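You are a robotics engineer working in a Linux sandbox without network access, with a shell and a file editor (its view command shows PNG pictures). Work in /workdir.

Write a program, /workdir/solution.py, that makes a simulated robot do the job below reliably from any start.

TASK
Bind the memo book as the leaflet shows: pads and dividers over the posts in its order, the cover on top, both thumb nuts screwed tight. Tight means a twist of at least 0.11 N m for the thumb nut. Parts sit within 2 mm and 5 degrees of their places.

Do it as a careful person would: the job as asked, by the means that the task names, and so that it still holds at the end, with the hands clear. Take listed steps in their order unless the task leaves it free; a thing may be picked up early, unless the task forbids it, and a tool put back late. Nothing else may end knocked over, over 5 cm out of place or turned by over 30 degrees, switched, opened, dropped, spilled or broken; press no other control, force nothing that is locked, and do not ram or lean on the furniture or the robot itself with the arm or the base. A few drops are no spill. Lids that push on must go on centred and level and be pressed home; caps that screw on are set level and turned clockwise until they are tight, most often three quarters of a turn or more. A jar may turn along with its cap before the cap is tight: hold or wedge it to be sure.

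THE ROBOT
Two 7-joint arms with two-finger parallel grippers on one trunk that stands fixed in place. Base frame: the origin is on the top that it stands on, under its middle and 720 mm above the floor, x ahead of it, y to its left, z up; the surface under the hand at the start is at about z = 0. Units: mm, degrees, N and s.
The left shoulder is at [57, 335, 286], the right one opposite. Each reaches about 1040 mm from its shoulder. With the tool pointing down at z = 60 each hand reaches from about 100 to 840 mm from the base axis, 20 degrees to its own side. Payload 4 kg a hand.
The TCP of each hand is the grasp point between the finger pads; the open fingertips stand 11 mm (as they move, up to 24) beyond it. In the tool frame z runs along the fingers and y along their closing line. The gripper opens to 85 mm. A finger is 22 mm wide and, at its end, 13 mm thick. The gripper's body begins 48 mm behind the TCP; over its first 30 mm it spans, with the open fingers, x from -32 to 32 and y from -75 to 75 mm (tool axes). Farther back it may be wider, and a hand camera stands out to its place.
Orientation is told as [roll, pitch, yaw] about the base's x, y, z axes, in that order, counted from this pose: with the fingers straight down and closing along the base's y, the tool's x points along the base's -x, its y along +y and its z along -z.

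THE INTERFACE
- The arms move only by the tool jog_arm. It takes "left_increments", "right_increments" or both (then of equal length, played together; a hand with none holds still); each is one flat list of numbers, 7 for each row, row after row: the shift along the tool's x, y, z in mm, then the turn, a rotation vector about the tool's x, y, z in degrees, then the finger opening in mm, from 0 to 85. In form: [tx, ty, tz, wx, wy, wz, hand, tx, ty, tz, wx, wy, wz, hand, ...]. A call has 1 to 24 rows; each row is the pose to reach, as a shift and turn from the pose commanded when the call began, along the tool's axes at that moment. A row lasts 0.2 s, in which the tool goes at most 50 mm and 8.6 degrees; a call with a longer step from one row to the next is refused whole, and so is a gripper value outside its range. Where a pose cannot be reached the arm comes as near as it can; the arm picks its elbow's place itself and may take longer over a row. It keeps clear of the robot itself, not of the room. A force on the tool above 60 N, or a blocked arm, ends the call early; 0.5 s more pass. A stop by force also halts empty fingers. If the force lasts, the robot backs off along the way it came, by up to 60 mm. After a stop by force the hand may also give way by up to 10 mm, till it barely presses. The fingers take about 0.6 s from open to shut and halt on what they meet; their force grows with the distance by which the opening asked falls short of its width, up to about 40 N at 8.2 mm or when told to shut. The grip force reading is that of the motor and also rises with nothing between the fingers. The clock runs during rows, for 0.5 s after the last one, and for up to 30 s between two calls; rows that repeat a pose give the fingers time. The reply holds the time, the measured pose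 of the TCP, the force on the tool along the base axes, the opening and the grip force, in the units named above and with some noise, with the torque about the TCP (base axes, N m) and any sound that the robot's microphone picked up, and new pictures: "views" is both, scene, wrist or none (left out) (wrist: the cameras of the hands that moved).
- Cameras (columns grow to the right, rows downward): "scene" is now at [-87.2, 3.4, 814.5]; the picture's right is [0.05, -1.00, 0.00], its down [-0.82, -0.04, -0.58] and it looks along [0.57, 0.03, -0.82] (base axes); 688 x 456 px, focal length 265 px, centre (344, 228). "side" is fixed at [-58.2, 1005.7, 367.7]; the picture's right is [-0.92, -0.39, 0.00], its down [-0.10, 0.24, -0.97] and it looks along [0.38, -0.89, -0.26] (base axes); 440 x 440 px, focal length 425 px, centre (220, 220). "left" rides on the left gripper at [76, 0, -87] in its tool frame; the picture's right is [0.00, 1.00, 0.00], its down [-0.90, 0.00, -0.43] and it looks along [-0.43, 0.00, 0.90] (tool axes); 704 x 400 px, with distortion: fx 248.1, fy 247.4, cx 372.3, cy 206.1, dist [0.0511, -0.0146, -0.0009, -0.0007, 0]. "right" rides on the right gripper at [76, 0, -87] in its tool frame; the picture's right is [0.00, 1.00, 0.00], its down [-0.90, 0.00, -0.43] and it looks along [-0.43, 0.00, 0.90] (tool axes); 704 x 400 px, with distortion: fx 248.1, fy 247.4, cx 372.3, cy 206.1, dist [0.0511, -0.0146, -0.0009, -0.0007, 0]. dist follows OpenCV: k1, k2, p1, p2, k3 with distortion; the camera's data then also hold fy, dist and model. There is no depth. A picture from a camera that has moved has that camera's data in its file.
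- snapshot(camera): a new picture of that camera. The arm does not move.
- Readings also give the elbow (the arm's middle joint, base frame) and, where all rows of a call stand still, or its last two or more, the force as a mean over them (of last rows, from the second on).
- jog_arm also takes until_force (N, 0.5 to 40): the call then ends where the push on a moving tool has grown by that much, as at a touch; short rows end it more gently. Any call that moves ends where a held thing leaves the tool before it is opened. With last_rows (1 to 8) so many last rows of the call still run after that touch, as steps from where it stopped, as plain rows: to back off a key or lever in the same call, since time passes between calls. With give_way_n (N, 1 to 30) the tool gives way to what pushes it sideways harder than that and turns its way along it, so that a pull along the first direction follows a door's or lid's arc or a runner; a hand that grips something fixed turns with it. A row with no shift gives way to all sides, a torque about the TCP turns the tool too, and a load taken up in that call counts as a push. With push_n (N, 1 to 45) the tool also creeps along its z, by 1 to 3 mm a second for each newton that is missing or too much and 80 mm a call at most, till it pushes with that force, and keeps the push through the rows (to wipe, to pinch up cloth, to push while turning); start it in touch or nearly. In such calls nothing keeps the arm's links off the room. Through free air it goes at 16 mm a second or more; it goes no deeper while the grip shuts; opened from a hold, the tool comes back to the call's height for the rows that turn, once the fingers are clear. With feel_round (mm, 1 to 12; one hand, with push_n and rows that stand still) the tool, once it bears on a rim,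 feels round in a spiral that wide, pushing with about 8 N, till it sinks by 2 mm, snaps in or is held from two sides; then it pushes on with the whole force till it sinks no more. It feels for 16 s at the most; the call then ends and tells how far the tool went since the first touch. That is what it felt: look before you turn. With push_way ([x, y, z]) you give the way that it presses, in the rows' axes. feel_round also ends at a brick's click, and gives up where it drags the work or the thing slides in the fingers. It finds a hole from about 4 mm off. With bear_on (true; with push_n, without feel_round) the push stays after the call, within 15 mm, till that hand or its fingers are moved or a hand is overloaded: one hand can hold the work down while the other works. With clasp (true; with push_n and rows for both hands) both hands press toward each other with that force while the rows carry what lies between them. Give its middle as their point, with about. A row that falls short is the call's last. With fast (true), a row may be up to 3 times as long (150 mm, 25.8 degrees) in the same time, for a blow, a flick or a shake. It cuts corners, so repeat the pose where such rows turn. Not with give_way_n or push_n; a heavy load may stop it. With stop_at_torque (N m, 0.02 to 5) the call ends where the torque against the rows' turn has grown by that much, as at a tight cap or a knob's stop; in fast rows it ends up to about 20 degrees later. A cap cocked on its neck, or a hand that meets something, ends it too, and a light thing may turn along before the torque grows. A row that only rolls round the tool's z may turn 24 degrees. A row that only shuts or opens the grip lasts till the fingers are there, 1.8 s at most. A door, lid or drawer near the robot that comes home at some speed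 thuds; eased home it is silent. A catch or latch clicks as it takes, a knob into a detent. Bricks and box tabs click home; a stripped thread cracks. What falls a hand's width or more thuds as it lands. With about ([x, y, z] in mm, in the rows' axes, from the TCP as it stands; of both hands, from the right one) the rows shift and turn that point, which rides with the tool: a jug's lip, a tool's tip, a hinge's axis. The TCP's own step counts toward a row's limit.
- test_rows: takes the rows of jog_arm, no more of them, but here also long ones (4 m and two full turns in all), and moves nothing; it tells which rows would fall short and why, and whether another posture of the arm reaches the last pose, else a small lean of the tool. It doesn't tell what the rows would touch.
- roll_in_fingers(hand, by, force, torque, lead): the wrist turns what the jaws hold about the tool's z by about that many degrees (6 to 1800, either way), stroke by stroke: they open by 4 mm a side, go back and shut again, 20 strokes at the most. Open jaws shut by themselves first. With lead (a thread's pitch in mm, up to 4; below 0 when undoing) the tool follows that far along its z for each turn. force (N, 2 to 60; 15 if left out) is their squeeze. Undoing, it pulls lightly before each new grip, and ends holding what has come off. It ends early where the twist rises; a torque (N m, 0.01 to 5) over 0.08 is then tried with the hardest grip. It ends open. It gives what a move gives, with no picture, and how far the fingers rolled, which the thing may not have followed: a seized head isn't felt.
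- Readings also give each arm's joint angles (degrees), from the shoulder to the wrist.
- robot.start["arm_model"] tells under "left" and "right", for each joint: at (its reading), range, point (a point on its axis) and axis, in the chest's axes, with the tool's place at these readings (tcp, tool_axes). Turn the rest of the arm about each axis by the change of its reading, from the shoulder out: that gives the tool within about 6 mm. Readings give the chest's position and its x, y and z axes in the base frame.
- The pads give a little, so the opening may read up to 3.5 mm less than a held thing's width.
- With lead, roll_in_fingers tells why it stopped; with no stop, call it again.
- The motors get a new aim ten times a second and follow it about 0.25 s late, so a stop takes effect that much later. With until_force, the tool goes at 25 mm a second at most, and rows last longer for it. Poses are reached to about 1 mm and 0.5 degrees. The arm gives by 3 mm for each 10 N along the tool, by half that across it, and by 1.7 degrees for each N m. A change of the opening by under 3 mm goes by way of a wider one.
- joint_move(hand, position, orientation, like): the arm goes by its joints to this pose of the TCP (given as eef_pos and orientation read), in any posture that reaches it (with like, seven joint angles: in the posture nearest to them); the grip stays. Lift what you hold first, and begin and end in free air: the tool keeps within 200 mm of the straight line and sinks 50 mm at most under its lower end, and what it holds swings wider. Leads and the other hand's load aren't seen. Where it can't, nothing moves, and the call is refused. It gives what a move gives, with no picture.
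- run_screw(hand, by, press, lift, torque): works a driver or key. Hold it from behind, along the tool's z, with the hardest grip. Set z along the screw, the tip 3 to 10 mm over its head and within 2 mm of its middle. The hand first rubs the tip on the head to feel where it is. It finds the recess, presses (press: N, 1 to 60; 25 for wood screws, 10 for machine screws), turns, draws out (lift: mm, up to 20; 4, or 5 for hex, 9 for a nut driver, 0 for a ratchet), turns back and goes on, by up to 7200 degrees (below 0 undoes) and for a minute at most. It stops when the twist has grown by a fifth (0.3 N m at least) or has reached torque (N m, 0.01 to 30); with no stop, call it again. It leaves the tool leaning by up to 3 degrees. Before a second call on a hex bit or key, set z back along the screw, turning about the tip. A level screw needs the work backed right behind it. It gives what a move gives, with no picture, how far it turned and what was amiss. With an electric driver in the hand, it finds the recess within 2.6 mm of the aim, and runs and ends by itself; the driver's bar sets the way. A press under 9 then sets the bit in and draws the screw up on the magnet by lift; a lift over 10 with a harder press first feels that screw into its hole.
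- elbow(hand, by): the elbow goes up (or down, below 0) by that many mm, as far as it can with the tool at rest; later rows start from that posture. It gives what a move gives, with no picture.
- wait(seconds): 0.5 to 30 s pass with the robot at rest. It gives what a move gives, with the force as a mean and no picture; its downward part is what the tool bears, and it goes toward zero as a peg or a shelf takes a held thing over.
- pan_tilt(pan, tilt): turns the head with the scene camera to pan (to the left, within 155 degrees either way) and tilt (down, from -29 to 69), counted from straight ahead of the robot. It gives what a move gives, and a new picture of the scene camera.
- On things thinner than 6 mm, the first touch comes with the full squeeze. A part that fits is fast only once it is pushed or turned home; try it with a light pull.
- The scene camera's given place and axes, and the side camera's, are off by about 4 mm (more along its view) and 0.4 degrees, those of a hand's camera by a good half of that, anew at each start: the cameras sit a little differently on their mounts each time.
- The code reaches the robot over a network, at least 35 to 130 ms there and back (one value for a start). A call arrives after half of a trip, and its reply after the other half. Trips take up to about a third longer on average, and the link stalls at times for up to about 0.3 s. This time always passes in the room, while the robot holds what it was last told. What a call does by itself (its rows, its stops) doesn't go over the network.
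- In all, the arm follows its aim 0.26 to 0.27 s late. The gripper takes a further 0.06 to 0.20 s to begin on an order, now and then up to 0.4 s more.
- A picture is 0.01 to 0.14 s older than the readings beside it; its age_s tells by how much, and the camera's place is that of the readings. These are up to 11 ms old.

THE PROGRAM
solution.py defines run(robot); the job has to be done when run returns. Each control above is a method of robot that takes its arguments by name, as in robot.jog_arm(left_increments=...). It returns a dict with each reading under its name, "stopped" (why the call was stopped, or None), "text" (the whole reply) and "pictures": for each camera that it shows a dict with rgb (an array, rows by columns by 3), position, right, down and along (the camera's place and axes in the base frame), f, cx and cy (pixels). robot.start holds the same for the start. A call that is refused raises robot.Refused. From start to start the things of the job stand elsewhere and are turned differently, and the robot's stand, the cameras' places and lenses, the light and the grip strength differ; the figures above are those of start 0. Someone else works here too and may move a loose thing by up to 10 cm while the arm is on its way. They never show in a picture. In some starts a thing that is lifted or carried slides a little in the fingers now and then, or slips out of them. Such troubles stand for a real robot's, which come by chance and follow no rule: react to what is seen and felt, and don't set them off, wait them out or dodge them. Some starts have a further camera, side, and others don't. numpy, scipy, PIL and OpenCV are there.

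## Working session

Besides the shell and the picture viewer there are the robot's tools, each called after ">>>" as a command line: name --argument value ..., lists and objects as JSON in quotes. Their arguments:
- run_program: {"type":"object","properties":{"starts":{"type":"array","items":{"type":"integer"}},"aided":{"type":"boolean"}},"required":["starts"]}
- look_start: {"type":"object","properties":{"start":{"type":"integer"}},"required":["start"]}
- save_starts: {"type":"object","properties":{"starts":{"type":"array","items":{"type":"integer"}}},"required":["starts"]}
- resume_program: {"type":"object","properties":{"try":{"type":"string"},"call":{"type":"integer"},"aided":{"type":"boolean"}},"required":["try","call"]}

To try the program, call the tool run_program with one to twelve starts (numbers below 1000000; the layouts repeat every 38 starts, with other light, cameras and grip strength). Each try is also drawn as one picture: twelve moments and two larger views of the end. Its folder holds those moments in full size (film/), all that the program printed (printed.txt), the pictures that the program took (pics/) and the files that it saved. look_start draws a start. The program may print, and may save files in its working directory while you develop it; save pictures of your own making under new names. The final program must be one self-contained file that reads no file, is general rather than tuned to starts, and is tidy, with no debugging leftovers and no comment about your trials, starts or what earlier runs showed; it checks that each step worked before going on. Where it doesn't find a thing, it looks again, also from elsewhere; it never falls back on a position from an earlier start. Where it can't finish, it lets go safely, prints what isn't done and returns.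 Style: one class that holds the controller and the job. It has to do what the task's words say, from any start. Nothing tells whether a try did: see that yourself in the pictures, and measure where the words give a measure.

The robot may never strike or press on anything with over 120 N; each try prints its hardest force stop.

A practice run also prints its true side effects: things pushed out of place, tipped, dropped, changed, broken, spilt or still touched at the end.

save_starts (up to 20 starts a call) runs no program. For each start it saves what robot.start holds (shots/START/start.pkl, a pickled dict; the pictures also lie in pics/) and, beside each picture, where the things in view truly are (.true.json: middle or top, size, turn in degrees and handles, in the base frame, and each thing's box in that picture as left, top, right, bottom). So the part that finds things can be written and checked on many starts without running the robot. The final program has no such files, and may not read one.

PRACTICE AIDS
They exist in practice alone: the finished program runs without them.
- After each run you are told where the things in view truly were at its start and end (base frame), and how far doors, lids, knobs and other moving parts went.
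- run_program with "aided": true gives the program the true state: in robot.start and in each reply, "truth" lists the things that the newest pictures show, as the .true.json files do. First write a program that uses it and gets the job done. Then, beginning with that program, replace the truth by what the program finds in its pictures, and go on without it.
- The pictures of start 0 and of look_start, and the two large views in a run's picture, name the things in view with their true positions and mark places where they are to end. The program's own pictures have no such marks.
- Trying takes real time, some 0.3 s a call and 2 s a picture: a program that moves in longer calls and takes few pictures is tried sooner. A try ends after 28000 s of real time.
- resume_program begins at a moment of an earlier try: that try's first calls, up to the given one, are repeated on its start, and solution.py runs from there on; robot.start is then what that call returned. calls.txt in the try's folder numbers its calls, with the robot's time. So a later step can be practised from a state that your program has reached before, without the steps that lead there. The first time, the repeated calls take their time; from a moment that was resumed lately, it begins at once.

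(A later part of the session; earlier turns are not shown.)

>>> run_program --starts '[119,57,58,46,52,15,17,18]' --aided true

```text
start 119: the program ran to its end; ended at 1188 s after 467 calls; force stops 0; side effects: none; picture: runs/022_start119/film.png
truly, at the start (base frame, mm): punched note pad middle [192.0, 184.0, 4.0], turned 62.0 degrees; tab divider middle [428.0, 292.0, 19.0], turned -89.0 degrees; punched note pad middle [277.0, -172.0, 7.0], turned 99.0 degrees; tab divider middle [425.0, -303.0, 19.0], turned -92.0 degrees; punched note pad middle [288.0, 322.0, 16.0], turned -142.0 degrees; tab divider middle [251.0, -299.0, 19.0], turned -92.0 degrees; punched note pad middle [509.0, -321.0, 20.0], turned 12.0 degrees; front cover middle [666.0, 325.0, 6.0], turned -134.0 degrees; thumb nut middle [377.0, 173.0, 8.0], turned 25.0 degrees; thumb nut middle [216.0, 41.0, 8.0], turned -105.0 degrees; leaflet middle [599.0, 3.0, 118.0], turned -92.0 degrees; nut board middle [400.0, 30.0, 8.0], turned -90.0 degrees; page rest middle [472.0, 299.0, 9.0], turned -89.0 degrees; back cover middle [290.0, 30.0, 31.0], turned -90.0 degrees; page rest middle [382.0, -295.0, 9.0], turned -92.0 degrees; window handle middle [779.0, 206.0, 607.0], turned to 0.0 degrees (shut 0.0, open 90.0)
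truly, at the end (base frame, mm): punched note pad middle [290.0, 30.0, 12.0], turned -89.0 degrees; tab divider middle [291.0, 24.0, 17.0], turned -89.0 degrees; punched note pad middle [290.0, 31.0, 22.0], turned -89.0 degrees; tab divider middle [290.0, 25.0, 27.0], turned -89.0 degrees; punched note pad middle [290.0, 30.0, 32.0], turned -89.0 degrees; tab divider middle [291.0, 24.0, 37.0], turned -89.0 degrees; punched note pad middle [290.0, 31.0, 42.0], turned -89.0 degrees; front cover middle [290.0, 31.0, 47.0], turned -90.0 degrees; thumb nut middle [308.0, -9.0, 56.0], turned 85.0 degrees; thumb nut middle [308.0, 70.0, 56.0], turned -137.0 degrees; page rest middle [382.0, -295.0, 9.0], turned -92.0 degrees; page rest middle [472.0, 299.0, 9.0], turned -89.0 degrees; pen end knob middle [300.0, 575.0, 19.0], turned -90.0 degrees; bead board middle [300.0, 600.0, 10.0], turned -90.0 degrees; bead pattern card middle [584.0, 640.0, 128.0], turned -90.0 degrees
truly, parts that move: window handle turns from 0 (shut) to 90 (open) degrees: 0 at the start, 0 to 0 on the way, 0 at the end
The book is bound in the leaflet's order, and both nuts took 0.16 N m.

start 57: the program ran to its end; ended at 1263 s after 488 calls; force stops 0; side effects: none; picture: runs/022_start57/film.png
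truly, at the start (base frame, mm): punched note pad middle [619.0, 181.0, 8.0], turned 6.0 degrees; tab divider middle [368.0, 199.0, 19.0], turned -96.0 degrees; punched note pad middle [402.0, -183.0, 12.0], turned 175.0 degrees; tab divider middle [317.0, -446.0, 19.0], turned -88.0 degrees; punched note pad middle [237.0, 155.0, 17.0], turned 166.0 degrees; tab divider middle [143.0, -452.0, 19.0], turned -88.0 degrees; punched note pad middle [382.0, -279.0, 4.0], turned -154.0 degrees; front cover middle [590.0, 257.0, 12.0], turned 175.0 degrees; thumb nut middle [164.0, -100.0, 8.0], turned 105.0 degrees; thumb nut middle [224.0, -224.0, 8.0], turned -121.0 degrees; leaflet middle [603.0, -110.0, 118.0], turned -89.0 degrees; nut board middle [400.0, -120.0, 8.0], turned -90.0 degrees; page rest middle [412.0, 201.0, 9.0], turned -96.0 degrees; back cover middle [290.0, -120.0, 31.0], turned -90.0 degrees; page rest middle [274.0, -441.0, 9.0], turned -88.0 degrees; window handle middle [779.0, 57.0, 607.0], turned to 0.0 degrees (shut 0.0, open 90.0)
truly, at the end (base frame, mm): punched note pad middle [290.0, -120.0, 12.0], turned -90.0 degrees; tab divider middle [290.0, -126.0, 17.0], turned -89.0 degrees; punched note pad middle [290.0, -120.0, 22.0], turned -90.0 degrees; tab divider middle [290.0, -126.0, 27.0], turned -90.0 degrees; punched note pad middle [290.0, -120.0, 32.0], turned -90.0 degrees; tab divider middle [290.0, -127.0, 37.0], turned -90.0 degrees; punched note pad middle [290.0, -120.0, 42.0], turned -90.0 degrees; front cover middle [290.0, -120.0, 47.0], turned -90.0 degrees; thumb nut middle [308.0, -160.0, 56.0], turned -158.0 degrees; thumb nut middle [307.0, -80.0, 56.0], turned 91.0 degrees; page rest middle [274.0, -441.0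, 9.0], turned -88.0 degrees; page rest middle [412.0, 201.0, 9.0], turned -96.0 degrees; pen end knob middle [300.0, 425.0, 19.0], turned -90.0 degrees; beehive bead middle [250.0, 425.0, 22.0], turned -90.0 degrees; round bead middle [350.0, 475.0, 19.0], turned -90.0 degrees; bead board middle [300.0, 450.0, 10.0], turned -90.0 degrees
truly, parts that move: window handle turns from 0 (shut) to 90 (open) degrees: 0 at the start, 0 to 0 on the way, 0 at the end
The book is bound in the leaflet's order, and both nuts took 0.16 N m.

start 58: the program ran to its end; ended at 1500 s after 574 calls; force stops 0; side effects: none; picture: runs/022_start58/film.png
truly, at the start (base frame, mm): punched note pad middle [351.0, -81.0, 4.0], turned 6.0 degrees; tab divider middle [296.0, 97.0, 19.0], turned -97.0 degrees; punched note pad middle [317.0, -405.0, 4.0], turned -92.0 degrees; tab divider middle [436.0, -530.0, 19.0], turned -88.0 degrees; punched note pad middle [173.0, 172.0, 19.0], turned -42.0 degrees; tab divider middle [263.0, -535.0, 19.0], turned -88.0 degrees; punched note pad middle [586.0, -529.0, 14.0], turned 78.0 degrees; front cover middle [337.0, 135.0, 21.0], turned -109.0 degrees; thumb nut middle [175.0, -305.0, 8.0], turned -99.0 degrees; thumb nut middle [197.0, -162.0, 8.0], turned -54.0 degrees; leaflet middle [607.0, -220.0, 118.0], turned -90.0 degrees; page rest middle [393.0, -525.0, 9.0], turned -88.0 degrees; nut board middle [400.0, -220.0, 8.0], turned -90.0 degrees; back cover middle [290.0, -220.0, 31.0], turned -90.0 degrees; page rest middle [340.0, 98.0, 9.0], turned -97.0 degrees
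truly, at the end (base frame, mm): punched note pad middle [290.0, -219.0, 12.0], turned -90.0 degrees; tab divider middle [290.0, -226.0, 17.0], turned -89.0 degrees; punched note pad middle [290.0, -220.0, 22.0], turned -89.0 degrees; tab divider middle [290.0, -227.0, 27.0], turned -89.0 degrees; punched note pad middle [290.0, -221.0, 32.0], turned -90.0 degrees; tab divider middle [290.0, -227.0, 37.0], turned -89.0 degrees; punched note pad middle [290.0, -220.0, 42.0], turned -89.0 degrees; front cover middle [290.0, -220.0, 47.0], turned -89.0 degrees; thumb nut middle [309.0, -260.0, 56.0], turned 94.0 degrees; thumb nut middle [308.0, -180.0, 56.0], turned -161.0 degrees; pen end knob middle [300.0, 325.0, 19.0], turned -90.0 degrees; spacer bead middle [300.0, 375.0, 16.0], turned -90.0 degrees; bead board middle [300.0, 350.0, 10.0], turned -90.0 degrees; beehive bead middle [250.0, 325.0, 22.0], turned -90.0 degrees; round bead middle [250.0, 375.0, 19.0], turned -90.0 degrees; bead pattern card middle [584.0, 390.0, 128.0], turned -90.0 degrees
The book is bound in the leaflet's order, and both nuts took 0.16 N m.

start 46: the program ran to its end; ended at 1100 s after 498 calls; force stops 0; side effects: none; picture: runs/022_start46/film.png
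truly, at the start (base frame, mm): punched note pad middle [417.0, 235.0, 7.0], turned -1.0 degrees; tab divider middle [254.0, 158.0, 19.0], turned -99.0 degrees; punched note pad middle [288.0, -414.0, 19.0], turned -105.0 degrees; tab divider middle [379.0, -447.0, 19.0], turned -89.0 degrees; punched note pad middle [113.0, 124.0, 17.0], turned -114.0 degrees; tab divider middle [205.0, -450.0, 19.0], turned -89.0 degrees; punched note pad middle [473.0, -507.0, 19.0], turned 60.0 degrees; front cover middle [492.0, 175.0, 12.0], turned -138.0 degrees; thumb nut middle [338.0, 38.0, 8.0], turned -169.0 degrees; thumb nut middle [237.0, -242.0, 8.0], turned -143.0 degrees; leaflet middle [607.0, -120.0, 118.0], turned -90.0 degrees; page rest middle [335.0, -442.0, 9.0], turned -89.0 degrees; nut board middle [400.0, -120.0, 8.0], turned -90.0 degrees; back cover middle [290.0, -120.0, 31.0], turned -90.0 degrees; page rest middle [298.0, 157.0, 9.0], turned -99.0 degrees
truly, at the end (base frame, mm): punched note pad middle [289.0, -121.0, 12.0], turned -90.0 degrees; tab divider middle [289.0, -127.0, 17.0], turned -90.0 degrees; punched note pad middle [289.0, -121.0, 22.0], turned -90.0 degrees; tab divider middle [290.0, -128.0, 27.0], turned -90.0 degrees; punched note pad middle [128.0, 121.0, 28.0], turned -99.0 degrees; tab divider middle [205.0, -450.0, 19.0], turned -89.0 degrees; punched note pad middle [473.0, -507.0, 19.0], turned 60.0 degrees; front cover middle [495.0, 175.0, 12.0], turned -137.0 degrees; thumb nut middle [338.0, 38.0, 8.0], turned -169.0 degrees; thumb nut middle [237.0, -242.0, 8.0], turned -143.0 degrees; page rest middle [335.0, -442.0, 9.0], turned -89.0 degrees; pen end knob middle [300.0, 425.0, 19.0], turned -90.0 degrees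; beehive bead middle [250.0, 425.0, 22.0], turned -90.0 degrees; round bead middle [350.0, 475.0, 19.0], turned -90.0 degrees; page rest middle [301.0, 157.0, 9.0], turned -99.0 degrees; bead board middle [300.0, 450.0, 10.0], turned -90.0 degrees
Not done: the green pad was not found. Still to be bound or tightened: green pad, blue pad, purple divider, front cover, thumb nut, thumb nut.

start 52: the program ran to its end; ended at 2178 s after 1136 calls; force stops 0; side effects: none; picture: runs/022_start52/film.png
truly, at the start (base frame, mm): punched note pad middle [313.0, -137.0, 23.0], turned -31.0 degrees; tab divider middle [245.0, -125.0, 19.0], turned -82.0 degrees; punched note pad middle [230.0, -589.0, 20.0], turned -122.0 degrees; tab divider middle [296.0, -647.0, 19.0], turned -103.0 degrees; punched note pad middle [138.0, -141.0, 22.0], turned -104.0 degrees; tab divider middle [127.0, -608.0, 19.0], turned -103.0 degrees; punched note pad middle [71.0, -662.0, 18.0], turned -46.0 degrees; front cover middle [471.0, -14.0, 5.0], turned 166.0 degrees; thumb nut middle [396.0, -446.0, 8.0], turned -9.0 degrees; thumb nut middle [190.0, -279.0, 8.0], turned 43.0 degrees; page rest middle [255.0, -631.0, 9.0], turned -103.0 degrees; page rest middle [287.0, -112.0, 9.0], turned -82.0 degrees; pen end knob middle [300.0, 225.0, 19.0], turned -90.0 degrees; beehive bead middle [250.0, 225.0, 22.0], turned -90.0 degrees; nut board middle [400.0, -320.0, 8.0], turned -90.0 degrees; bead board middle [300.0, 250.0, 10.0], turned -90.0 degrees
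truly, at the end (base frame, mm): punched note pad middle [302.0, -301.0, 18.0], turned -110.0 degrees; tab divider middle [300.0, -307.0, 23.0], turned -110.0 degrees; punched note pad middle [301.0, -302.0, 28.0], turned -111.0 degrees; tab divider middle [299.0, -308.0, 33.0], turned -111.0 degrees; punched note pad middle [302.0, -302.0, 38.0], turned -111.0 degrees; tab divider middle [299.0, -308.0, 43.0], turned -111.0 degrees; punched note pad middle [302.0, -301.0, 48.0], turned -111.0 degrees; front cover middle [302.0, -302.0, 53.0], turned -111.0 degrees; thumb nut middle [342.0, -373.0, 11.0], turned 26.0 degrees; thumb nut middle [333.0, -271.0, 62.0], turned -83.0 degrees; round bead middle [350.0, 275.0, 19.0], turned -90.0 degrees; bead board middle [300.0, 250.0, 10.0], turned -90.0 degrees; bead pattern card middle [584.0, 290.0, 128.0], turned -90.0 degrees; round bead middle [250.0, 275.0, 19.0], turned -90.0 degrees; page rest middle [255.0, -631.0, 9.0], turned -103.0 degrees; beehive bead middle [250.0, 225.0, 22.0], turned -90.0 degrees
Not done: the thumb nut could not be put on. Still to be bound or tightened: thumb nut, thumb nut.

start 15: the program ran to its end; ended at 1352 s after 600 calls; force stops 0; side effects: none; picture: runs/022_start15/film.png
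truly, at the start (base frame, mm): punched note pad middle [412.0, 169.0, 4.0], turned -146.0 degrees; tab divider middle [355.0, 349.0, 19.0], turned -82.0 degrees; punched note pad middle [265.0, -366.0, 16.0], turned 17.0 degrees; tab divider middle [368.0, -318.0, 19.0], turned -105.0 degrees; punched note pad middle [271.0, 310.0, 20.0], turned 98.0 degrees; tab divider middle [200.0, -273.0, 19.0], turned -105.0 degrees; punched note pad middle [385.0, -201.0, 15.0], turned -129.0 degrees; front cover middle [288.0, 436.0, 12.0], turned -179.0 degrees; thumb nut middle [209.0, 62.0, 8.0], turned 107.0 degrees; thumb nut middle [139.0, -29.0, 8.0], turned 66.0 degrees; nut board middle [400.0, 30.0, 8.0], turned -90.0 degrees; leaflet middle [607.0, 30.0, 118.0], turned -90.0 degrees; page rest middle [328.0, -301.0, 9.0], turned -105.0 degrees; page rest middle [397.0, 361.0, 9.0], turned -82.0 degrees; back cover middle [290.0, 30.0, 31.0], turned -90.0 degrees
truly, at the end (base frame, mm): punched note pad middle [290.0, 30.0, 12.0], turned -90.0 degrees; tab divider middle [290.0, 24.0, 17.0], turned -90.0 degrees; punched note pad middle [290.0, 30.0, 22.0], turned -90.0 degrees; tab divider middle [290.0, 24.0, 27.0], turned -90.0 degrees; punched note pad middle [290.0, 30.0, 32.0], turned -90.0 degrees; tab divider middle [291.0, 24.0, 37.0], turned -90.0 degrees; punched note pad middle [289.0, 30.0, 42.0], turned -90.0 degrees; front cover middle [290.0, 30.0, 47.0], turned -89.0 degrees; thumb nut middle [307.0, 70.0, 56.0], turned 112.0 degrees; thumb nut middle [308.0, -10.0, 56.0], turned -43.0 degrees; page rest middle [397.0, 361.0, 9.0], turned -82.0 degrees; page rest middle [328.0, -301.0, 9.0], turned -105.0 degrees; pen end knob middle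 [300.0, 575.0, 19.0], turned -90.0 degrees; beehive bead middle [250.0, 575.0, 22.0], turned -90.0 degrees; bead board middle [300.0, 600.0, 10.0], turned -90.0 degrees; bead pattern card middle [583.0, 640.0, 128.0], turned -90.0 degrees
The book is bound in the leaflet's order, and both nuts took 0.16 N m.

start 17: the program ran to its end; ended at 1618 s after 567 calls; force stops 0; side effects: none; picture: runs/022_start17/film.png
truly, at the start (base frame, mm): punched note pad middle [313.0, 7.0, 24.0], turned -162.0 degrees; tab divider middle [269.0, 2.0, 19.0], turned -70.0 degrees; punched note pad middle [113.0, -650.0, 23.0], turned 39.0 degrees; tab divider middle [319.0, -638.0, 19.0], turned -85.0 degrees; punched note pad middle [167.0, -208.0, 4.0], turned 22.0 degrees; tab divider middle [146.0, -654.0, 19.0], turned -85.0 degrees; punched note pad middle [371.0, -695.0, 21.0], turned 61.0 degrees; front cover middle [404.0, -221.0, 8.0], turned -133.0 degrees; thumb nut middle [346.0, -422.0, 8.0], turned -82.0 degrees; thumb nut middle [192.0, -311.0, 8.0], turned -4.0 degrees; page rest middle [275.0, -636.0, 9.0], turned -85.0 degrees; bead pattern card middle [584.0, 290.0, 128.0], turned -90.0 degrees; page rest middle [307.0, 24.0, 9.0], turned -70.0 degrees; leaflet middle [603.0, -325.0, 118.0], turned -91.0 degrees; window handle middle [779.0, -143.0, 607.0], turned to 0.0 degrees (shut 0.0, open 90.0); pen end knob middle [300.0, 225.0, 19.0], turned -90.0 degrees
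truly, at the end (base frame, mm): punched note pad middle [289.0, -320.0, 12.0], turned -90.0 degrees; tab divider middle [290.0, -326.0, 17.0], turned -90.0 degrees; punched note pad middle [290.0, -320.0, 22.0], turned -90.0 degrees; tab divider middle [290.0, -327.0, 27.0], turned -90.0 degrees; punched note pad middle [290.0, -320.0, 32.0], turned -90.0 degrees; tab divider middle [290.0, -326.0, 37.0], turned -90.0 degrees; punched note pad middle [290.0, -320.0, 42.0], turned -90.0 degrees; front cover middle [290.0, -320.0, 47.0], turned -90.0 degrees; thumb nut middle [308.0, -360.0, 56.0], turned -9.0 degrees; thumb nut middle [308.0, -280.0, 56.0], turned -63.0 degrees; round bead middle [350.0, 275.0, 19.0], turned -90.0 degrees; spacer bead middle [300.0, 275.0, 16.0], turned -90.0 degrees; pen end knob middle [300.0, 225.0, 19.0], turned -90.0 degrees; bead pattern card middle [584.0, 290.0, 128.0], turned -90.0 degrees; bead board middle [300.0, 250.0, 10.0], turned -90.0 degrees; round bead middle [250.0, 275.0, 19.0], turned -90.0 degrees
truly, parts that move: window handle turns from 0 (shut) to 90 (open) degrees: 0 at the start, 0 to 0 on the way, 0 at the end
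The book is bound in the leaflet's order, and both nuts took 0.16 N m.

start 18: the program ran to its end; ended at 1253 s after 497 calls; force stops 0; side effects: none; picture: runs/022_start18/film.png
truly, at the start (base frame, mm): punched note pad middle [309.0, 367.0, 15.0], turned -57.0 degrees; tab divider middle [280.0, 480.0, 19.0], turned -94.0 degrees; punched note pad middle [124.0, -198.0, 18.0], turned 35.0 degrees; tab divider middle [295.0, -146.0, 19.0], turned -100.0 degrees; punched note pad middle [321.0, 532.0, 24.0], turned 14.0 degrees; tab divider middle [124.0, -115.0, 19.0], turned -100.0 degrees; punched note pad middle [308.0, -237.0, 18.0], turned 128.0 degrees; front cover middle [543.0, 488.0, 5.0], turned 136.0 degrees; thumb nut middle [215.0, 83.0, 8.0], turned 56.0 degrees; thumb nut middle [245.0, 10.0, 8.0], turned -43.0 degrees; page rest middle [323.0, 483.0, 9.0], turned -94.0 degrees; bead pattern card middle [584.0, 790.0, 128.0], turned -90.0 degrees; pen end knob middle [300.0, 725.0, 19.0], turned -90.0 degrees; round bead middle [350.0, 775.0, 19.0], turned -90.0 degrees; leaflet middle [564.0, 152.0, 118.0], turned -90.0 degrees; bead board middle [300.0, 750.0, 10.0], turned -90.0 degrees
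truly, at the end (base frame, mm): punched note pad middle [291.0, 179.0, 12.0], turned -89.0 degrees; tab divider middle [290.0, 173.0, 17.0], turned -89.0 degrees; punched note pad middle [291.0, 179.0, 22.0], turned -89.0 degrees; tab divider middle [290.0, 173.0, 27.0], turned -89.0 degrees; punched note pad middle [290.0, 179.0, 32.0], turned -89.0 degrees; tab divider middle [290.0, 173.0, 37.0], turned -90.0 degrees; punched note pad middle [290.0, 180.0, 42.0], turned -90.0 degrees; front cover middle [290.0, 179.0, 47.0], turned -90.0 degrees; thumb nut middle [308.0, 140.0, 56.0], turned 167.0 degrees; thumb nut middle [308.0, 220.0, 56.0], turned -23.0 degrees; page rest middle [323.0, 483.0, 9.0], turned -93.0 degrees; page rest middle [254.0, -132.0, 9.0], turned -100.0 degrees; bead pattern card middle [584.0, 790.0, 128.0], turned -90.0 degrees; pen display block middle [280.0, 940.0, 24.0], turned -90.0 degrees
The book is bound in the leaflet's order, and both nuts took 0.16 N m.
```

```bash
cd /workdir; ls runs | tail -20; wc -l dev/parts/*.py; tail -60 runs/022_start52/log.txt | cut -c1-220
```

```text
017_start48
017_start49
017_start79
017_start8
017_start81
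017_start82
017_start9
018_start79
018_start81
019_start22
020_start22
021_start22
022_start119
022_start15
022_start17
022_start18
022_start46
022_start52
022_start57
022_start58
    43 dev/parts/a_head.py
   189 dev/parts/b_geom.py
    38 dev/parts/c_cam.py
   239 dev/parts/d_fit.py
   304 dev/parts/e_find.py
    66 dev/parts/f_leaflet.py
   238 dev/parts/g_grasp.py
   316 dev/parts/m_motion.py
   176 dev/parts/n_world.py
   283 dev/parts/o_pick.py
   194 dev/parts/p_job.py
  2086 total
2000.5     =set_opening right 31.9 -> True <371.4,-440.5,28.6 y173 t0> F[ 0.6  0.6 -0.7] w31.6
2001.9   =start_nut -> False 
2001.9   next move[nut(367.9,-440.0,7.5 y0 t0.0) s0.86 book=True ['r2.3', 'r2.3', 'l7.7', 'l8.4'] grasp[r<367.9,-440.0,28.1 y-180 t0> c2.3 u0 p0 r0 o41 b11.0]] 1.9s
2007.1   =take_in 2items [ 367.9 -440.     7.5] 160 -> None nut(375.9,-441.2,7.7 y-0 t0.0)s0.91 err[ 0.9 -0.2 -0.3]y0t0
2007.1   next move[nut(375.9,-441.2,7.7 y-0 t0.0) s0.91 book=True ['r2.3', 'r2.3', 'l7.5', 'l8.2'] grasp[r<375.9,-441.2,28.3 y-180 t0> c2.3 u0 p-0 r-0 o41 b11.0]] 1.9s
2007.1   pick move[nut(375.9,-441.2,7.7 y-0 t0.0) s0.91 book=True ['r2.3', 'r2.3', 'l7.5', 'l8.2'] grasp[r<375.9,-441.2,28.3 y-180 t0> c2.3 u0 p-0 r-0 o41 b11.0]]
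2011.4    =still_there nut(375.9,-441.4,7.7 y-0 t0.0) s0.91 view -> True  err[ 0.9 -0.4 -0.3]y0t0
2021.5    =creep right <375.9,-441.4,28.3 y-180 t0> 3.5 10 -> True <376.0,-441.6,28.6 y-180 t0> F[-0.3  0.3  0.6] w40.9
2022.6    =reach_down right <375.9,-441.4,28.3 y-180 t0> 40.6 -> True <376.1,-441.6,28.7 y-180 t0> F[-0.2  0.  -0.6] w40.9
2024.0    =set_opening right 11.6 -> True <375.4,-440.6,28.6 y-180 t0> F[-0.7  0.3  0.5] w20.8
2026.4    =creep right <375.4,-440.6,60.6 y-180 t0> 15 0 -> True <376.7,-439.9,60.2 y-180 t0> F[0.1 0.5 0.3] w20.8
2027.8    =still_held -> True grip[ 0.8  0.2 20.3] p0.1 r0.0 fit0.77 err[ 0.5 -0.   0.8]y0t0
2027.8   =pick -> True 
2027.8   start_nut
2029.7    =still_held -> True grip[ 1.1  0.2 20.4] p0.2 r-0.0 fit0.67 err[ 0.7 -0.1  0.8]y0t0
2034.7    =creep right <307.5,-359.7,76.6 y173 t0> 3 20 -> False <308.0,-360.9,83.2 y173 t0> F[-0.1  0.2  0. ] w20.8
2038.8    =still_held -> True grip[ 1.1  0.4 20.2] p0.2 r-0.1 fit0.74 err[ 1.2 -0.2  1.1]y0t0
2043.8    =creep right <307.5,-359.8,76.8 y173 t0> 3 20 -> False <307.5,-359.2,83.0 y173 t0> F[0.2 0.1 1. ] w20.8
2048.0    =still_held -> True grip[ 1.5  0.2 19.5] p0.2 r-0.2 fit0.74 err[ 1.7 -0.4  1.8]y0t0
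2053.0    =creep right <307.9,-359.5,76.0 y173 t0> 3 20 -> False <308.7,-360.3,83.1 y173 t0> F[1.  0.  0.1] w20.8
2057.1    =still_held -> True grip[ 1.9  0.6 18.8] p0.1 r-0.2 fit0.66 err[ 1.4 -1.4  2.3]y0t0
2062.0    =creep right <304.9,-359.7,76.1 y173 t0> 3 20 -> False <306.2,-358.5,82.9 y173 t0> F[-0.1 -0.2  0.3] w20.8
2066.2    =still_held -> True grip[ 0.7  0.4 20.5] p0.0 r-0.2 fit0.75 err[ 0.4 -0.7  0.9]y0t0
2071.2    =creep right <307.6,-358.7,77.1 y173 t0> 3 20 -> False <307.4,-358.7,83.0 y173 t0> F[ 0.2  0.8 -0.5] w20.8
2095.8    ! roll_in_fingers the grip shut on nothing  240.0
2095.8    =roll right 360 -> False <304.3,-360.8,78.8 y112 t0> F[-0.2 -0.3  0. ] w0.1
2107.8    =sits_on_post right 1 -> False 
2107.8   =start_nut -> False 
2107.8   search nut
2111.0    =take_in 2items [ 307.5 -360.     0. ] 220 -> None nut(341.6,-373.1,10.4 y107 t90.0)s0.89 err[-0.4 -0.1 -0.6]y0t-0
2111.0   next move[nut(341.6,-373.1,10.4 y107 t90.0) s0.89 book=True [] ] 0.5s
2117.3   =take_in 2items [ 341.6 -373.1   10.4] 160 -> None nut(341.5,-373.3,10.7 y78 t90.0)s0.94 err[-0.5 -0.3 -0.3]y0t-0
2117.3   next move[nut(341.5,-373.3,10.7 y78 t90.0) s0.94 book=True [] ] 0.5s
2123.3   =take_in 2items [ 341.5 -373.3   10.7] 160 -> None nut(341.6,-373.1,10.9 y124 t90.0)s0.92 err[-0.4 -0.1 -0.1]y0t-0
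2123.3   next move[nut(341.6,-373.1,10.9 y124 t90.0) s0.92 book=True [] ] 0.6s
2123.3   pick move[nut(341.6,-373.1,10.9 y124 t90.0) s0.92 book=True [] ]
2123.3   =pick -> False 
2123.3   next move[nut(341.6,-373.1,10.9 y124 t90.0) s0.92 book=True [] ] 0.6s
2129.4   =take_in 2items [ 341.6 -373.1   10.9] 160 -> None nut(341.5,-373.2,10.8 y136 t90.0)s0.93 err[-0.5 -0.2 -0.2]y0t-0
2129.4   next move[nut(341.5,-373.2,10.8 y136 t90.0) s0.93 book=True [] ] 0.4s
2135.6   =take_in 2items [ 341.5 -373.2   10.8] 160 -> None nut(341.7,-373.0,10.7 y94 t90.0)s0.88 err[-0.3 -0.  -0.3]y0t-0
2135.6   next move[nut(341.7,-373.0,10.7 y94 t90.0) s0.88 book=True [] ] 0.4s
2135.6   pick move[nut(341.7,-373.0,10.7 y94 t90.0) s0.88 book=True [] ]
2135.6   =pick -> False 
2135.6   next move[nut(341.7,-373.0,10.7 y94 t90.0) s0.88 book=True [] ] 0.4s
2142.9   =take_in 2items [ 341.7 -373.    10.7] 160 -> None nut(341.4,-373.2,10.4 y111 t90.0)s0.94 err[-0.6 -0.2 -0.6]y0t-0
2142.9   next move[nut(341.4,-373.2,10.4 y111 t90.0) s0.94 book=True [] ] 0.5s
2149.8   =take_in 2items [ 341.4 -373.2   10.4] 160 -> None nut(341.8,-373.3,10.8 y16 t90.0)s0.86 err[-0.2 -0.3 -0.2]y0t-0
2149.8   next move[nut(341.8,-373.3,10.8 y16 t90.0) s0.86 book=True [] ] 0.5s
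2149.8   pick move[nut(341.8,-373.3,10.8 y16 t90.0) s0.86 book=True [] ]
2149.8   =pick -> False 
2149.8   next move[nut(341.8,-373.3,10.8 y16 t90.0) s0.86 book=True [] ] 0.5s
2160.2   =take_in 2items [ 341.8 -373.3   10.8] 160 -> None nut(341.4,-373.1,10.5 y109 t90.0)s0.85 err[-0.6 -0.1 -0.5]y0t-0
2160.2   next move[nut(341.4,-373.1,10.5 y109 t90.0) s0.85 book=True [] ] 0.4s
2172.0   =take_in 2items [ 341.4 -373.1   10.5] 160 -> None nut(341.5,-373.1,10.9 y-57 t90.0)s0.82 err[-0.5 -0.1 -0.1]y0t-0
2172.0   next move[nut(341.5,-373.1,10.9 y-57 t90.0) s0.82 book=True [] ] 0.5s
2172.0   pick move[nut(341.5,-373.1,10.9 y-57 t90.0) s0.82 book=True [] ]
2172.0   =pick -> False 
2176.4  =travel right <190.0,-699.9,260.0 y148 t0> 130 -> False <185.0,-695.3,254.8 y147 t0> F[-0.1  0.  -0.4] w85.3 q[-85.  15. -17. 100.   4.  66.  34.]
2178.1  END bound 8 tight 0 real 2948 cpu 470 pics 229 mem 495
```

```bash
cd /workdir; cat dev/parts/a_head.py dev/parts/b_geom.py dev/parts/c_cam.py
```

```text
"""Binds the memo book: threads the pages over the posts in the leaflet's order and screws both nuts tight.

Units are mm, degrees and N. A pose is a 4 x 4 matrix in the base frame. A sheet's frame lies in its middle, with x
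along its length, y toward its holes and z out of its face; the book's frame is that of the back cover's face.
"""
import itertools
from types import SimpleNamespace

import cv2
import numpy as np
from scipy import ndimage
from scipy.optimize import least_squares, linear_sum_assignment, linprog
from scipy.spatial.transform import Rotation

HANDS = ("left", "right")
SIDE, OTHER = {"left": 1, "right": -1}, {"left": "right", "right": "left"}
UP = np.array([0.0, 0.0, 1.0])
STILL = np.eye(4)
TOOL_DOWN = np.diag([-1.0, 1.0, -1.0])

PADS = ("pink", "yellow", "green", "blue")
DIVIDERS = ("orange", "teal", "purple")
PAGES = PADS + DIVIDERS
SHEET_SIZE = {**dict.fromkeys(PADS, (118.0, 56.0, 8.0)), **dict.fromkeys(DIVIDERS, (118.0, 56.0, 2.0)),
              "cover": (120.0, 58.0, 3.0)}
TAB_PLACE = {"orange": 18.0, "teal": 0.0, "purple": -18.0}
HOLES = np.array([[-40.0, 18.0], [40.0, 18.0]])
HOLE_RADIUS = 3.5
BOOK_FACE, POST_TOP, POST_RADIUS, TIP_RADIUS = 8.0, 57.0, 2.5, 1.5
REST_SIZE, NUT_BOARD_SIZE = (330.0, 120.0, 6.0), (110.0, 40.0, 8.0)
NUT_RADIUS, NUT_HEIGHT, THREAD_PITCH = 10.3, 15.0, 0.8
TIGHTEN_TO = 0.16

# Against the table's grey: hue, its spread, weakest and strongest tint, darkest and lightest brightness.
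COLOURS = {"pink": (-33, 18, 0.06, 0.33, 0.05, 9), "yellow": (22, 7, 0.08, 0.65, 0.15, 9),
           "green": (62, 30, 0.06, 0.27, 0.0, 9), "blue": (180, 18, 0.06, 0.28, -0.3, 9),
           "orange": (13, 8, 0.15, 1.4, -0.1, 9), "deep orange": (4, 11, 0.55, 1.4, 0.08, 9), "teal": (147, 12, 0.13, 1.4, -9, 9),
           "purple": (-105, 18, 0.14, 0.6, -0.5, 9), "crimson": (-42, 11, 0.3, 1.6, -9, 9),
           "cover": (-36, 18, 0.15, 1.6, -9, 9), "wood": (-3, 5, 0.15, 0.75, -9, 0.2), "brass": (17, 5, 0.45, 1.4, -9, 0.4)}
SHEET_HUES = {"pink": (-31, 20), "yellow": (21, 10), "green": (66, 30), "blue": (180, 24), "orange": (7, 10),
              "teal": (147, 15), "purple": (-105, 25), "cover": (-38, 25)}
PRINTED_HUES = {"pink": (-48, 12), "yellow": (22, 7), "green": (87, 18), "blue": (-178, 11), "orange": (1, 7),
                "teal": (150, 11), "purple": (-121, 15)}

# ---------------------------------------------------------------------------------------------------------- poses

def turn(vector):
    """Rotation matrix of a rotation vector in degrees."""
    return cv2.Rodrigues(np.radians(np.asarray(vector, float)))[0]


def turn_vector(rotation):
    return Rotation.from_matrix(rotation).as_rotvec(degrees=True)


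def frame(position=(0, 0, 0), rotation=np.eye(3)):
    pose = STILL.copy()
    pose[:3, :3], pose[:3, 3] = rotation, position
    return pose


def inverse(pose):
    return frame(-pose[:3, :3].T @ pose[:3, 3], pose[:3, :3].T)


def apply(pose, points):
    return np.asarray(points, float) @ pose[:3, :3].T + pose[:3, 3]


def shifted(pose, shift):
    return frame(pose[:3, 3] + shift, pose[:3, :3])


def step_pose(step):
    """Pose of a shift followed by a rotation vector."""
    return frame(step[:3], turn(step[3:6]))


def pose_gap(a, b):
    """Distance and angle between two poses."""
    return np.linalg.norm(a[:3, 3] - b[:3, 3]), np.linalg.norm(turn_vector(a[:3, :3].T @ b[:3, :3]))


def unit(vector):
    return vector / np.maximum(np.linalg.norm(vector, axis=-1, keepdims=True), 1e-9)


def wrap(angle):
    return (angle + 180) % 360 - 180


def heading(vector):
    return np.degrees(np.arctan2(vector[1], vector[0]))


def tilt_of(axis):
    return np.degrees(np.arccos(np.clip(abs(axis[2]), 0, 1)))


def tool_pose(position, yaw, pitch=0.0):
    """A tool that points down; a positive pitch raises its camera's side."""
    return frame(position, turn(UP * yaw) @ TOOL_DOWN @ turn([0, pitch, 0]))


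def yaw_and_lean(pose):
    """Splits a tool's orientation into its yaw and the rotation vector that leans it from the vertical."""
    axis = np.cross(-UP, pose[:3, 2])
    lean = unit(axis) * np.degrees(np.arctan2(np.linalg.norm(axis), -pose[2, 2]))
    return heading((turn(-lean) @ pose[:3, :3] @ TOOL_DOWN)[:, 0]), lean


def line(start, end, step=45.0, turn_step=8.0):
    """Poses along the straight way from one pose to another, without the first."""
    distance, angle = pose_gap(start, end)
    count = max(1, int(np.ceil(max(distance / step, angle / turn_step))))
    change = turn_vector(start[:3, :3].T @ end[:3, :3])
    return [frame(start[:3, 3] + (end[:3, 3] - start[:3, 3]) * u, start[:3, :3] @ turn(change * u))
            for u in np.arange(1, count + 1) / count]


def grid(*axes):
    return np.array(list(itertools.product(*axes)), float)


def box(pose, size):
    return pose, np.asarray(size, float) / 2


def box_distance(points, solid):
    """Signed distance of points from a box."""
    pose, half = solid
    beyond = np.abs((points - pose[:3, 3]) @ pose[:3, :3]) - half
    return np.linalg.norm(np.maximum(beyond, 0), axis=-1) + np.minimum(beyond.max(-1), 0)


# -------------------------------------------------------------------------------------------------- arm and hand

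def arm_state(model, joints):
    """Tool pose, joint places and joint axes in the base frame."""
    pose, places, axes = model.chest, [], []
    for point, axis, angle in zip(model.points, model.axes, joints - model.at):
        places.append(pose[:3, :3] @ point + pose[:3, 3])
        axes.append(pose[:3, :3] @ axis)
        rotation = turn(axis * angle)
        pose = pose @ frame(point - rotation @ point, rotation)
    return pose @ model.tool, np.array(places), np.array(axes)


def follow(model, joints, target, rounds=2):
    """Joint angles after the smallest joint motion toward a pose, as the arm's controller makes it."""
    for _ in range(rounds):
        pose, places, axes = arm_state(model, joints)
        jacobian = np.vstack([np.cross(axes, pose[:3, 3] - places).T / 1000, axes.T])
        error = np.r_[(target[:3, 3] - pose[:3, 3]) / 1000, cv2.Rodrigues(target[:3, :3] @ pose[:3, :3].T)[0][:, 0]]
        change = np.degrees(jacobian.T @ np.linalg.solve(jacobian @ jacobian.T + 1e-5 * np.eye(6), error))
        joints = joints + change * min(1.0, 25 / max(np.abs(change).max(), 1e-9))
        if np.abs(change).max() < 1:
            break
    return joints


def wrist_reach(model, tool):
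    return np.linalg.norm(tool[:3, 3] - tool[:3, 2] * model.hand_length - model.shoulder)


def within_reach(model, tool):
    return 245 < wrist_reach(model, tool) < model.upper_arm + model.forearm - 8


def upright_posture(model, target):
    """Joint angles that reach a pose with the elbow up, or None where the wrist is out of reach."""
    if not within_reach(model, target):
        return None
    wrist = apply(target, [0, 0, -model.hand_length]) - model.shoulder
    reach, upper, fore = np.linalg.norm(wrist), model.upper_arm, model.forearm
    bend = np.degrees(np.arccos((reach ** 2 - upper ** 2 - fore ** 2) / (2 * upper * fore)))
    rise = np.degrees(np.arcsin(wrist[2] / reach) + np.arccos((upper ** 2 + reach ** 2 - fore ** 2) / (2 * upper * reach)))
    signs = np.sign(model.axes[[0, 6], 2]) * -1
    joints = np.array([-heading(wrist) * signs[0], 90 - rise, 0, bend, 0, 90 + rise - bend,
                       wrap(180 - yaw_and_lean(target)[0] + heading(wrist)) * signs[1]])
    joints = follow(model, joints, target, 8)
    joints[6] = wrap(joints[6])
    return joints if pose_gap(arm_state(model, joints)[0], target)[0] < 2 else None


def rough_posture(model, target):
    """The upright posture at a pose, or that of one close to it which has been worked out before."""
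    cell = (*np.round(target[:3, 3] / 10), *np.round(target[:3, ::2].ravel() * 12))
    if cell not in model.postures:
        model.postures[cell] = upright_posture(model, target)
    return model.postures[cell]


def joint_room(model, joints):
    """Degrees left to the nearest joint limit."""
    return min((joints - model.limits[:, 0]).min(), (model.limits[:, 1] - joints).min())


def fingertip(opening):
    """How far the fingertips stand beyond the TCP."""
    return float(np.interp(opening, [0, 21, 40, 56, 62, 66.5, 70, 78, 85],
                           [24.5, 24.1, 22.4, 19.7, 18.4, 17.3, 16.2, 13.7, 11.0]))


def hand_spheres(opening):
    """Spheres (x, y, z, radius in the tool frame) that cover the fingers, then the hand with its cameras and the wrist."""
    half, tip = opening / 2, fingertip(opening)
    pairs = [(0, half + 5, tip - 11, 12), (0, half + 12, tip - 36, 16), (0, half + 18, tip - 60, 18),
             (0, half / 2 + 32, -55, 18), (0, half / 2 + 28, -80, 20), (-3, 13, -122, 44), (56, 26, -153, 24)]
    return np.array([(x, y * sign, z, r) for x, y, z, r in pairs for sign in (-1, 1)]
                    + [(0, 0, z, 39) for z in (-85, -160, -185, -210, -235)]
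                    + [(0, 0, -265, 47), (0, 0, -310, 55), (78, 0, -102, 22), (-33, 0, -100, 22)], float)


OPEN_HAND, LINK_SPHERES = hand_spheres(85), 9


def arm_spheres(model, joints):
    """Spheres that cover an arm in the base frame: first those of its links, then those of its open hand."""
    tool, places, _ = arm_state(model, joints)
    links = np.vstack([np.linspace(places[1], places[3], 6), np.linspace(places[3], places[5], 5)[1:-1]])
    return np.vstack([np.c_[links, np.full(LINK_SPHERES, 58.0)], np.c_[apply(tool, OPEN_HAND[:, :3]), OPEN_HAND[:, 3]]])


def sphere_gap(first, second):
    return (np.linalg.norm(first[:, None, :3] - second[:, :3], axis=-1) - first[:, None, 3] - second[:, 3]).min()


def clearance(poses, spheres, solids):
    """The least gap between boxes and spheres that ride on a frame through some poses."""
    centres = np.array([apply(pose, spheres[:, :3]) for pose in poses])
    return min((box_distance(centres, solid) - spheres[:, 3]).min() for solid in solids)

# -------------------------------------------------------------------------------------------------------- cameras

def camera_pose(view):
    return view.tool @ view.mount


def project(view, points, camera=None):
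    """Pixels of points in the base frame; those outside of the lens's field come out far outside the picture."""
    camera = camera_pose(view) if camera is None else camera
    local = (np.asarray(points, float) - camera[:3, 3]) @ camera[:3, :3]
    depth = np.maximum(local[..., 2], 1e-3)
    x, y = local[..., 0] / depth, local[..., 1] / depth
    k1, k2, p1, p2, k3 = view.dist
    r2 = np.minimum(x * x + y * y, 3.4)
    radial = 1 + r2 * (k1 + r2 * (k2 + r2 * k3))
    u = view.lens[0, 0] * (x * radial + 2 * p1 * x * y + p2 * (r2 + 2 * x * x)) + view.lens[0, 2]
    v = view.lens[1, 1] * (y * radial + 2 * p2 * x * y + p1 * (r2 + 2 * y * y)) + view.lens[1, 2]
    return np.clip(np.stack([u, v], -1), -2000, 2000)


def on_level(view, pixels, z):
    """Where the rays of pixels meet the level plane at height z."""
    pixels = np.asarray(pixels, float)
    flat = cv2.undistortPoints(pixels.reshape(-1, 1, 2), view.lens, view.dist)[:, 0]
    camera = camera_pose(view)
    rays = np.c_[flat, np.ones(len(flat))] @ camera[:3, :3].T
    points = camera[:3, 3] + rays * ((z - camera[2, 3]) / np.minimum(rays[:, 2:], -1e-3))
    return points.reshape(pixels.shape[:-1] + (3,))


def sample(image, pixels, smooth=True):
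    """Values of an image at pixels, zero outside of it."""
    shape = pixels.shape[:-1]
    flat = pixels.reshape(-1, shape[-1], 2).astype(np.float32)
    values = cv2.remap(image, flat, None, cv2.INTER_LINEAR if smooth else cv2.INTER_NEAREST)
    return values.reshape(shape + image.shape[2:])
```

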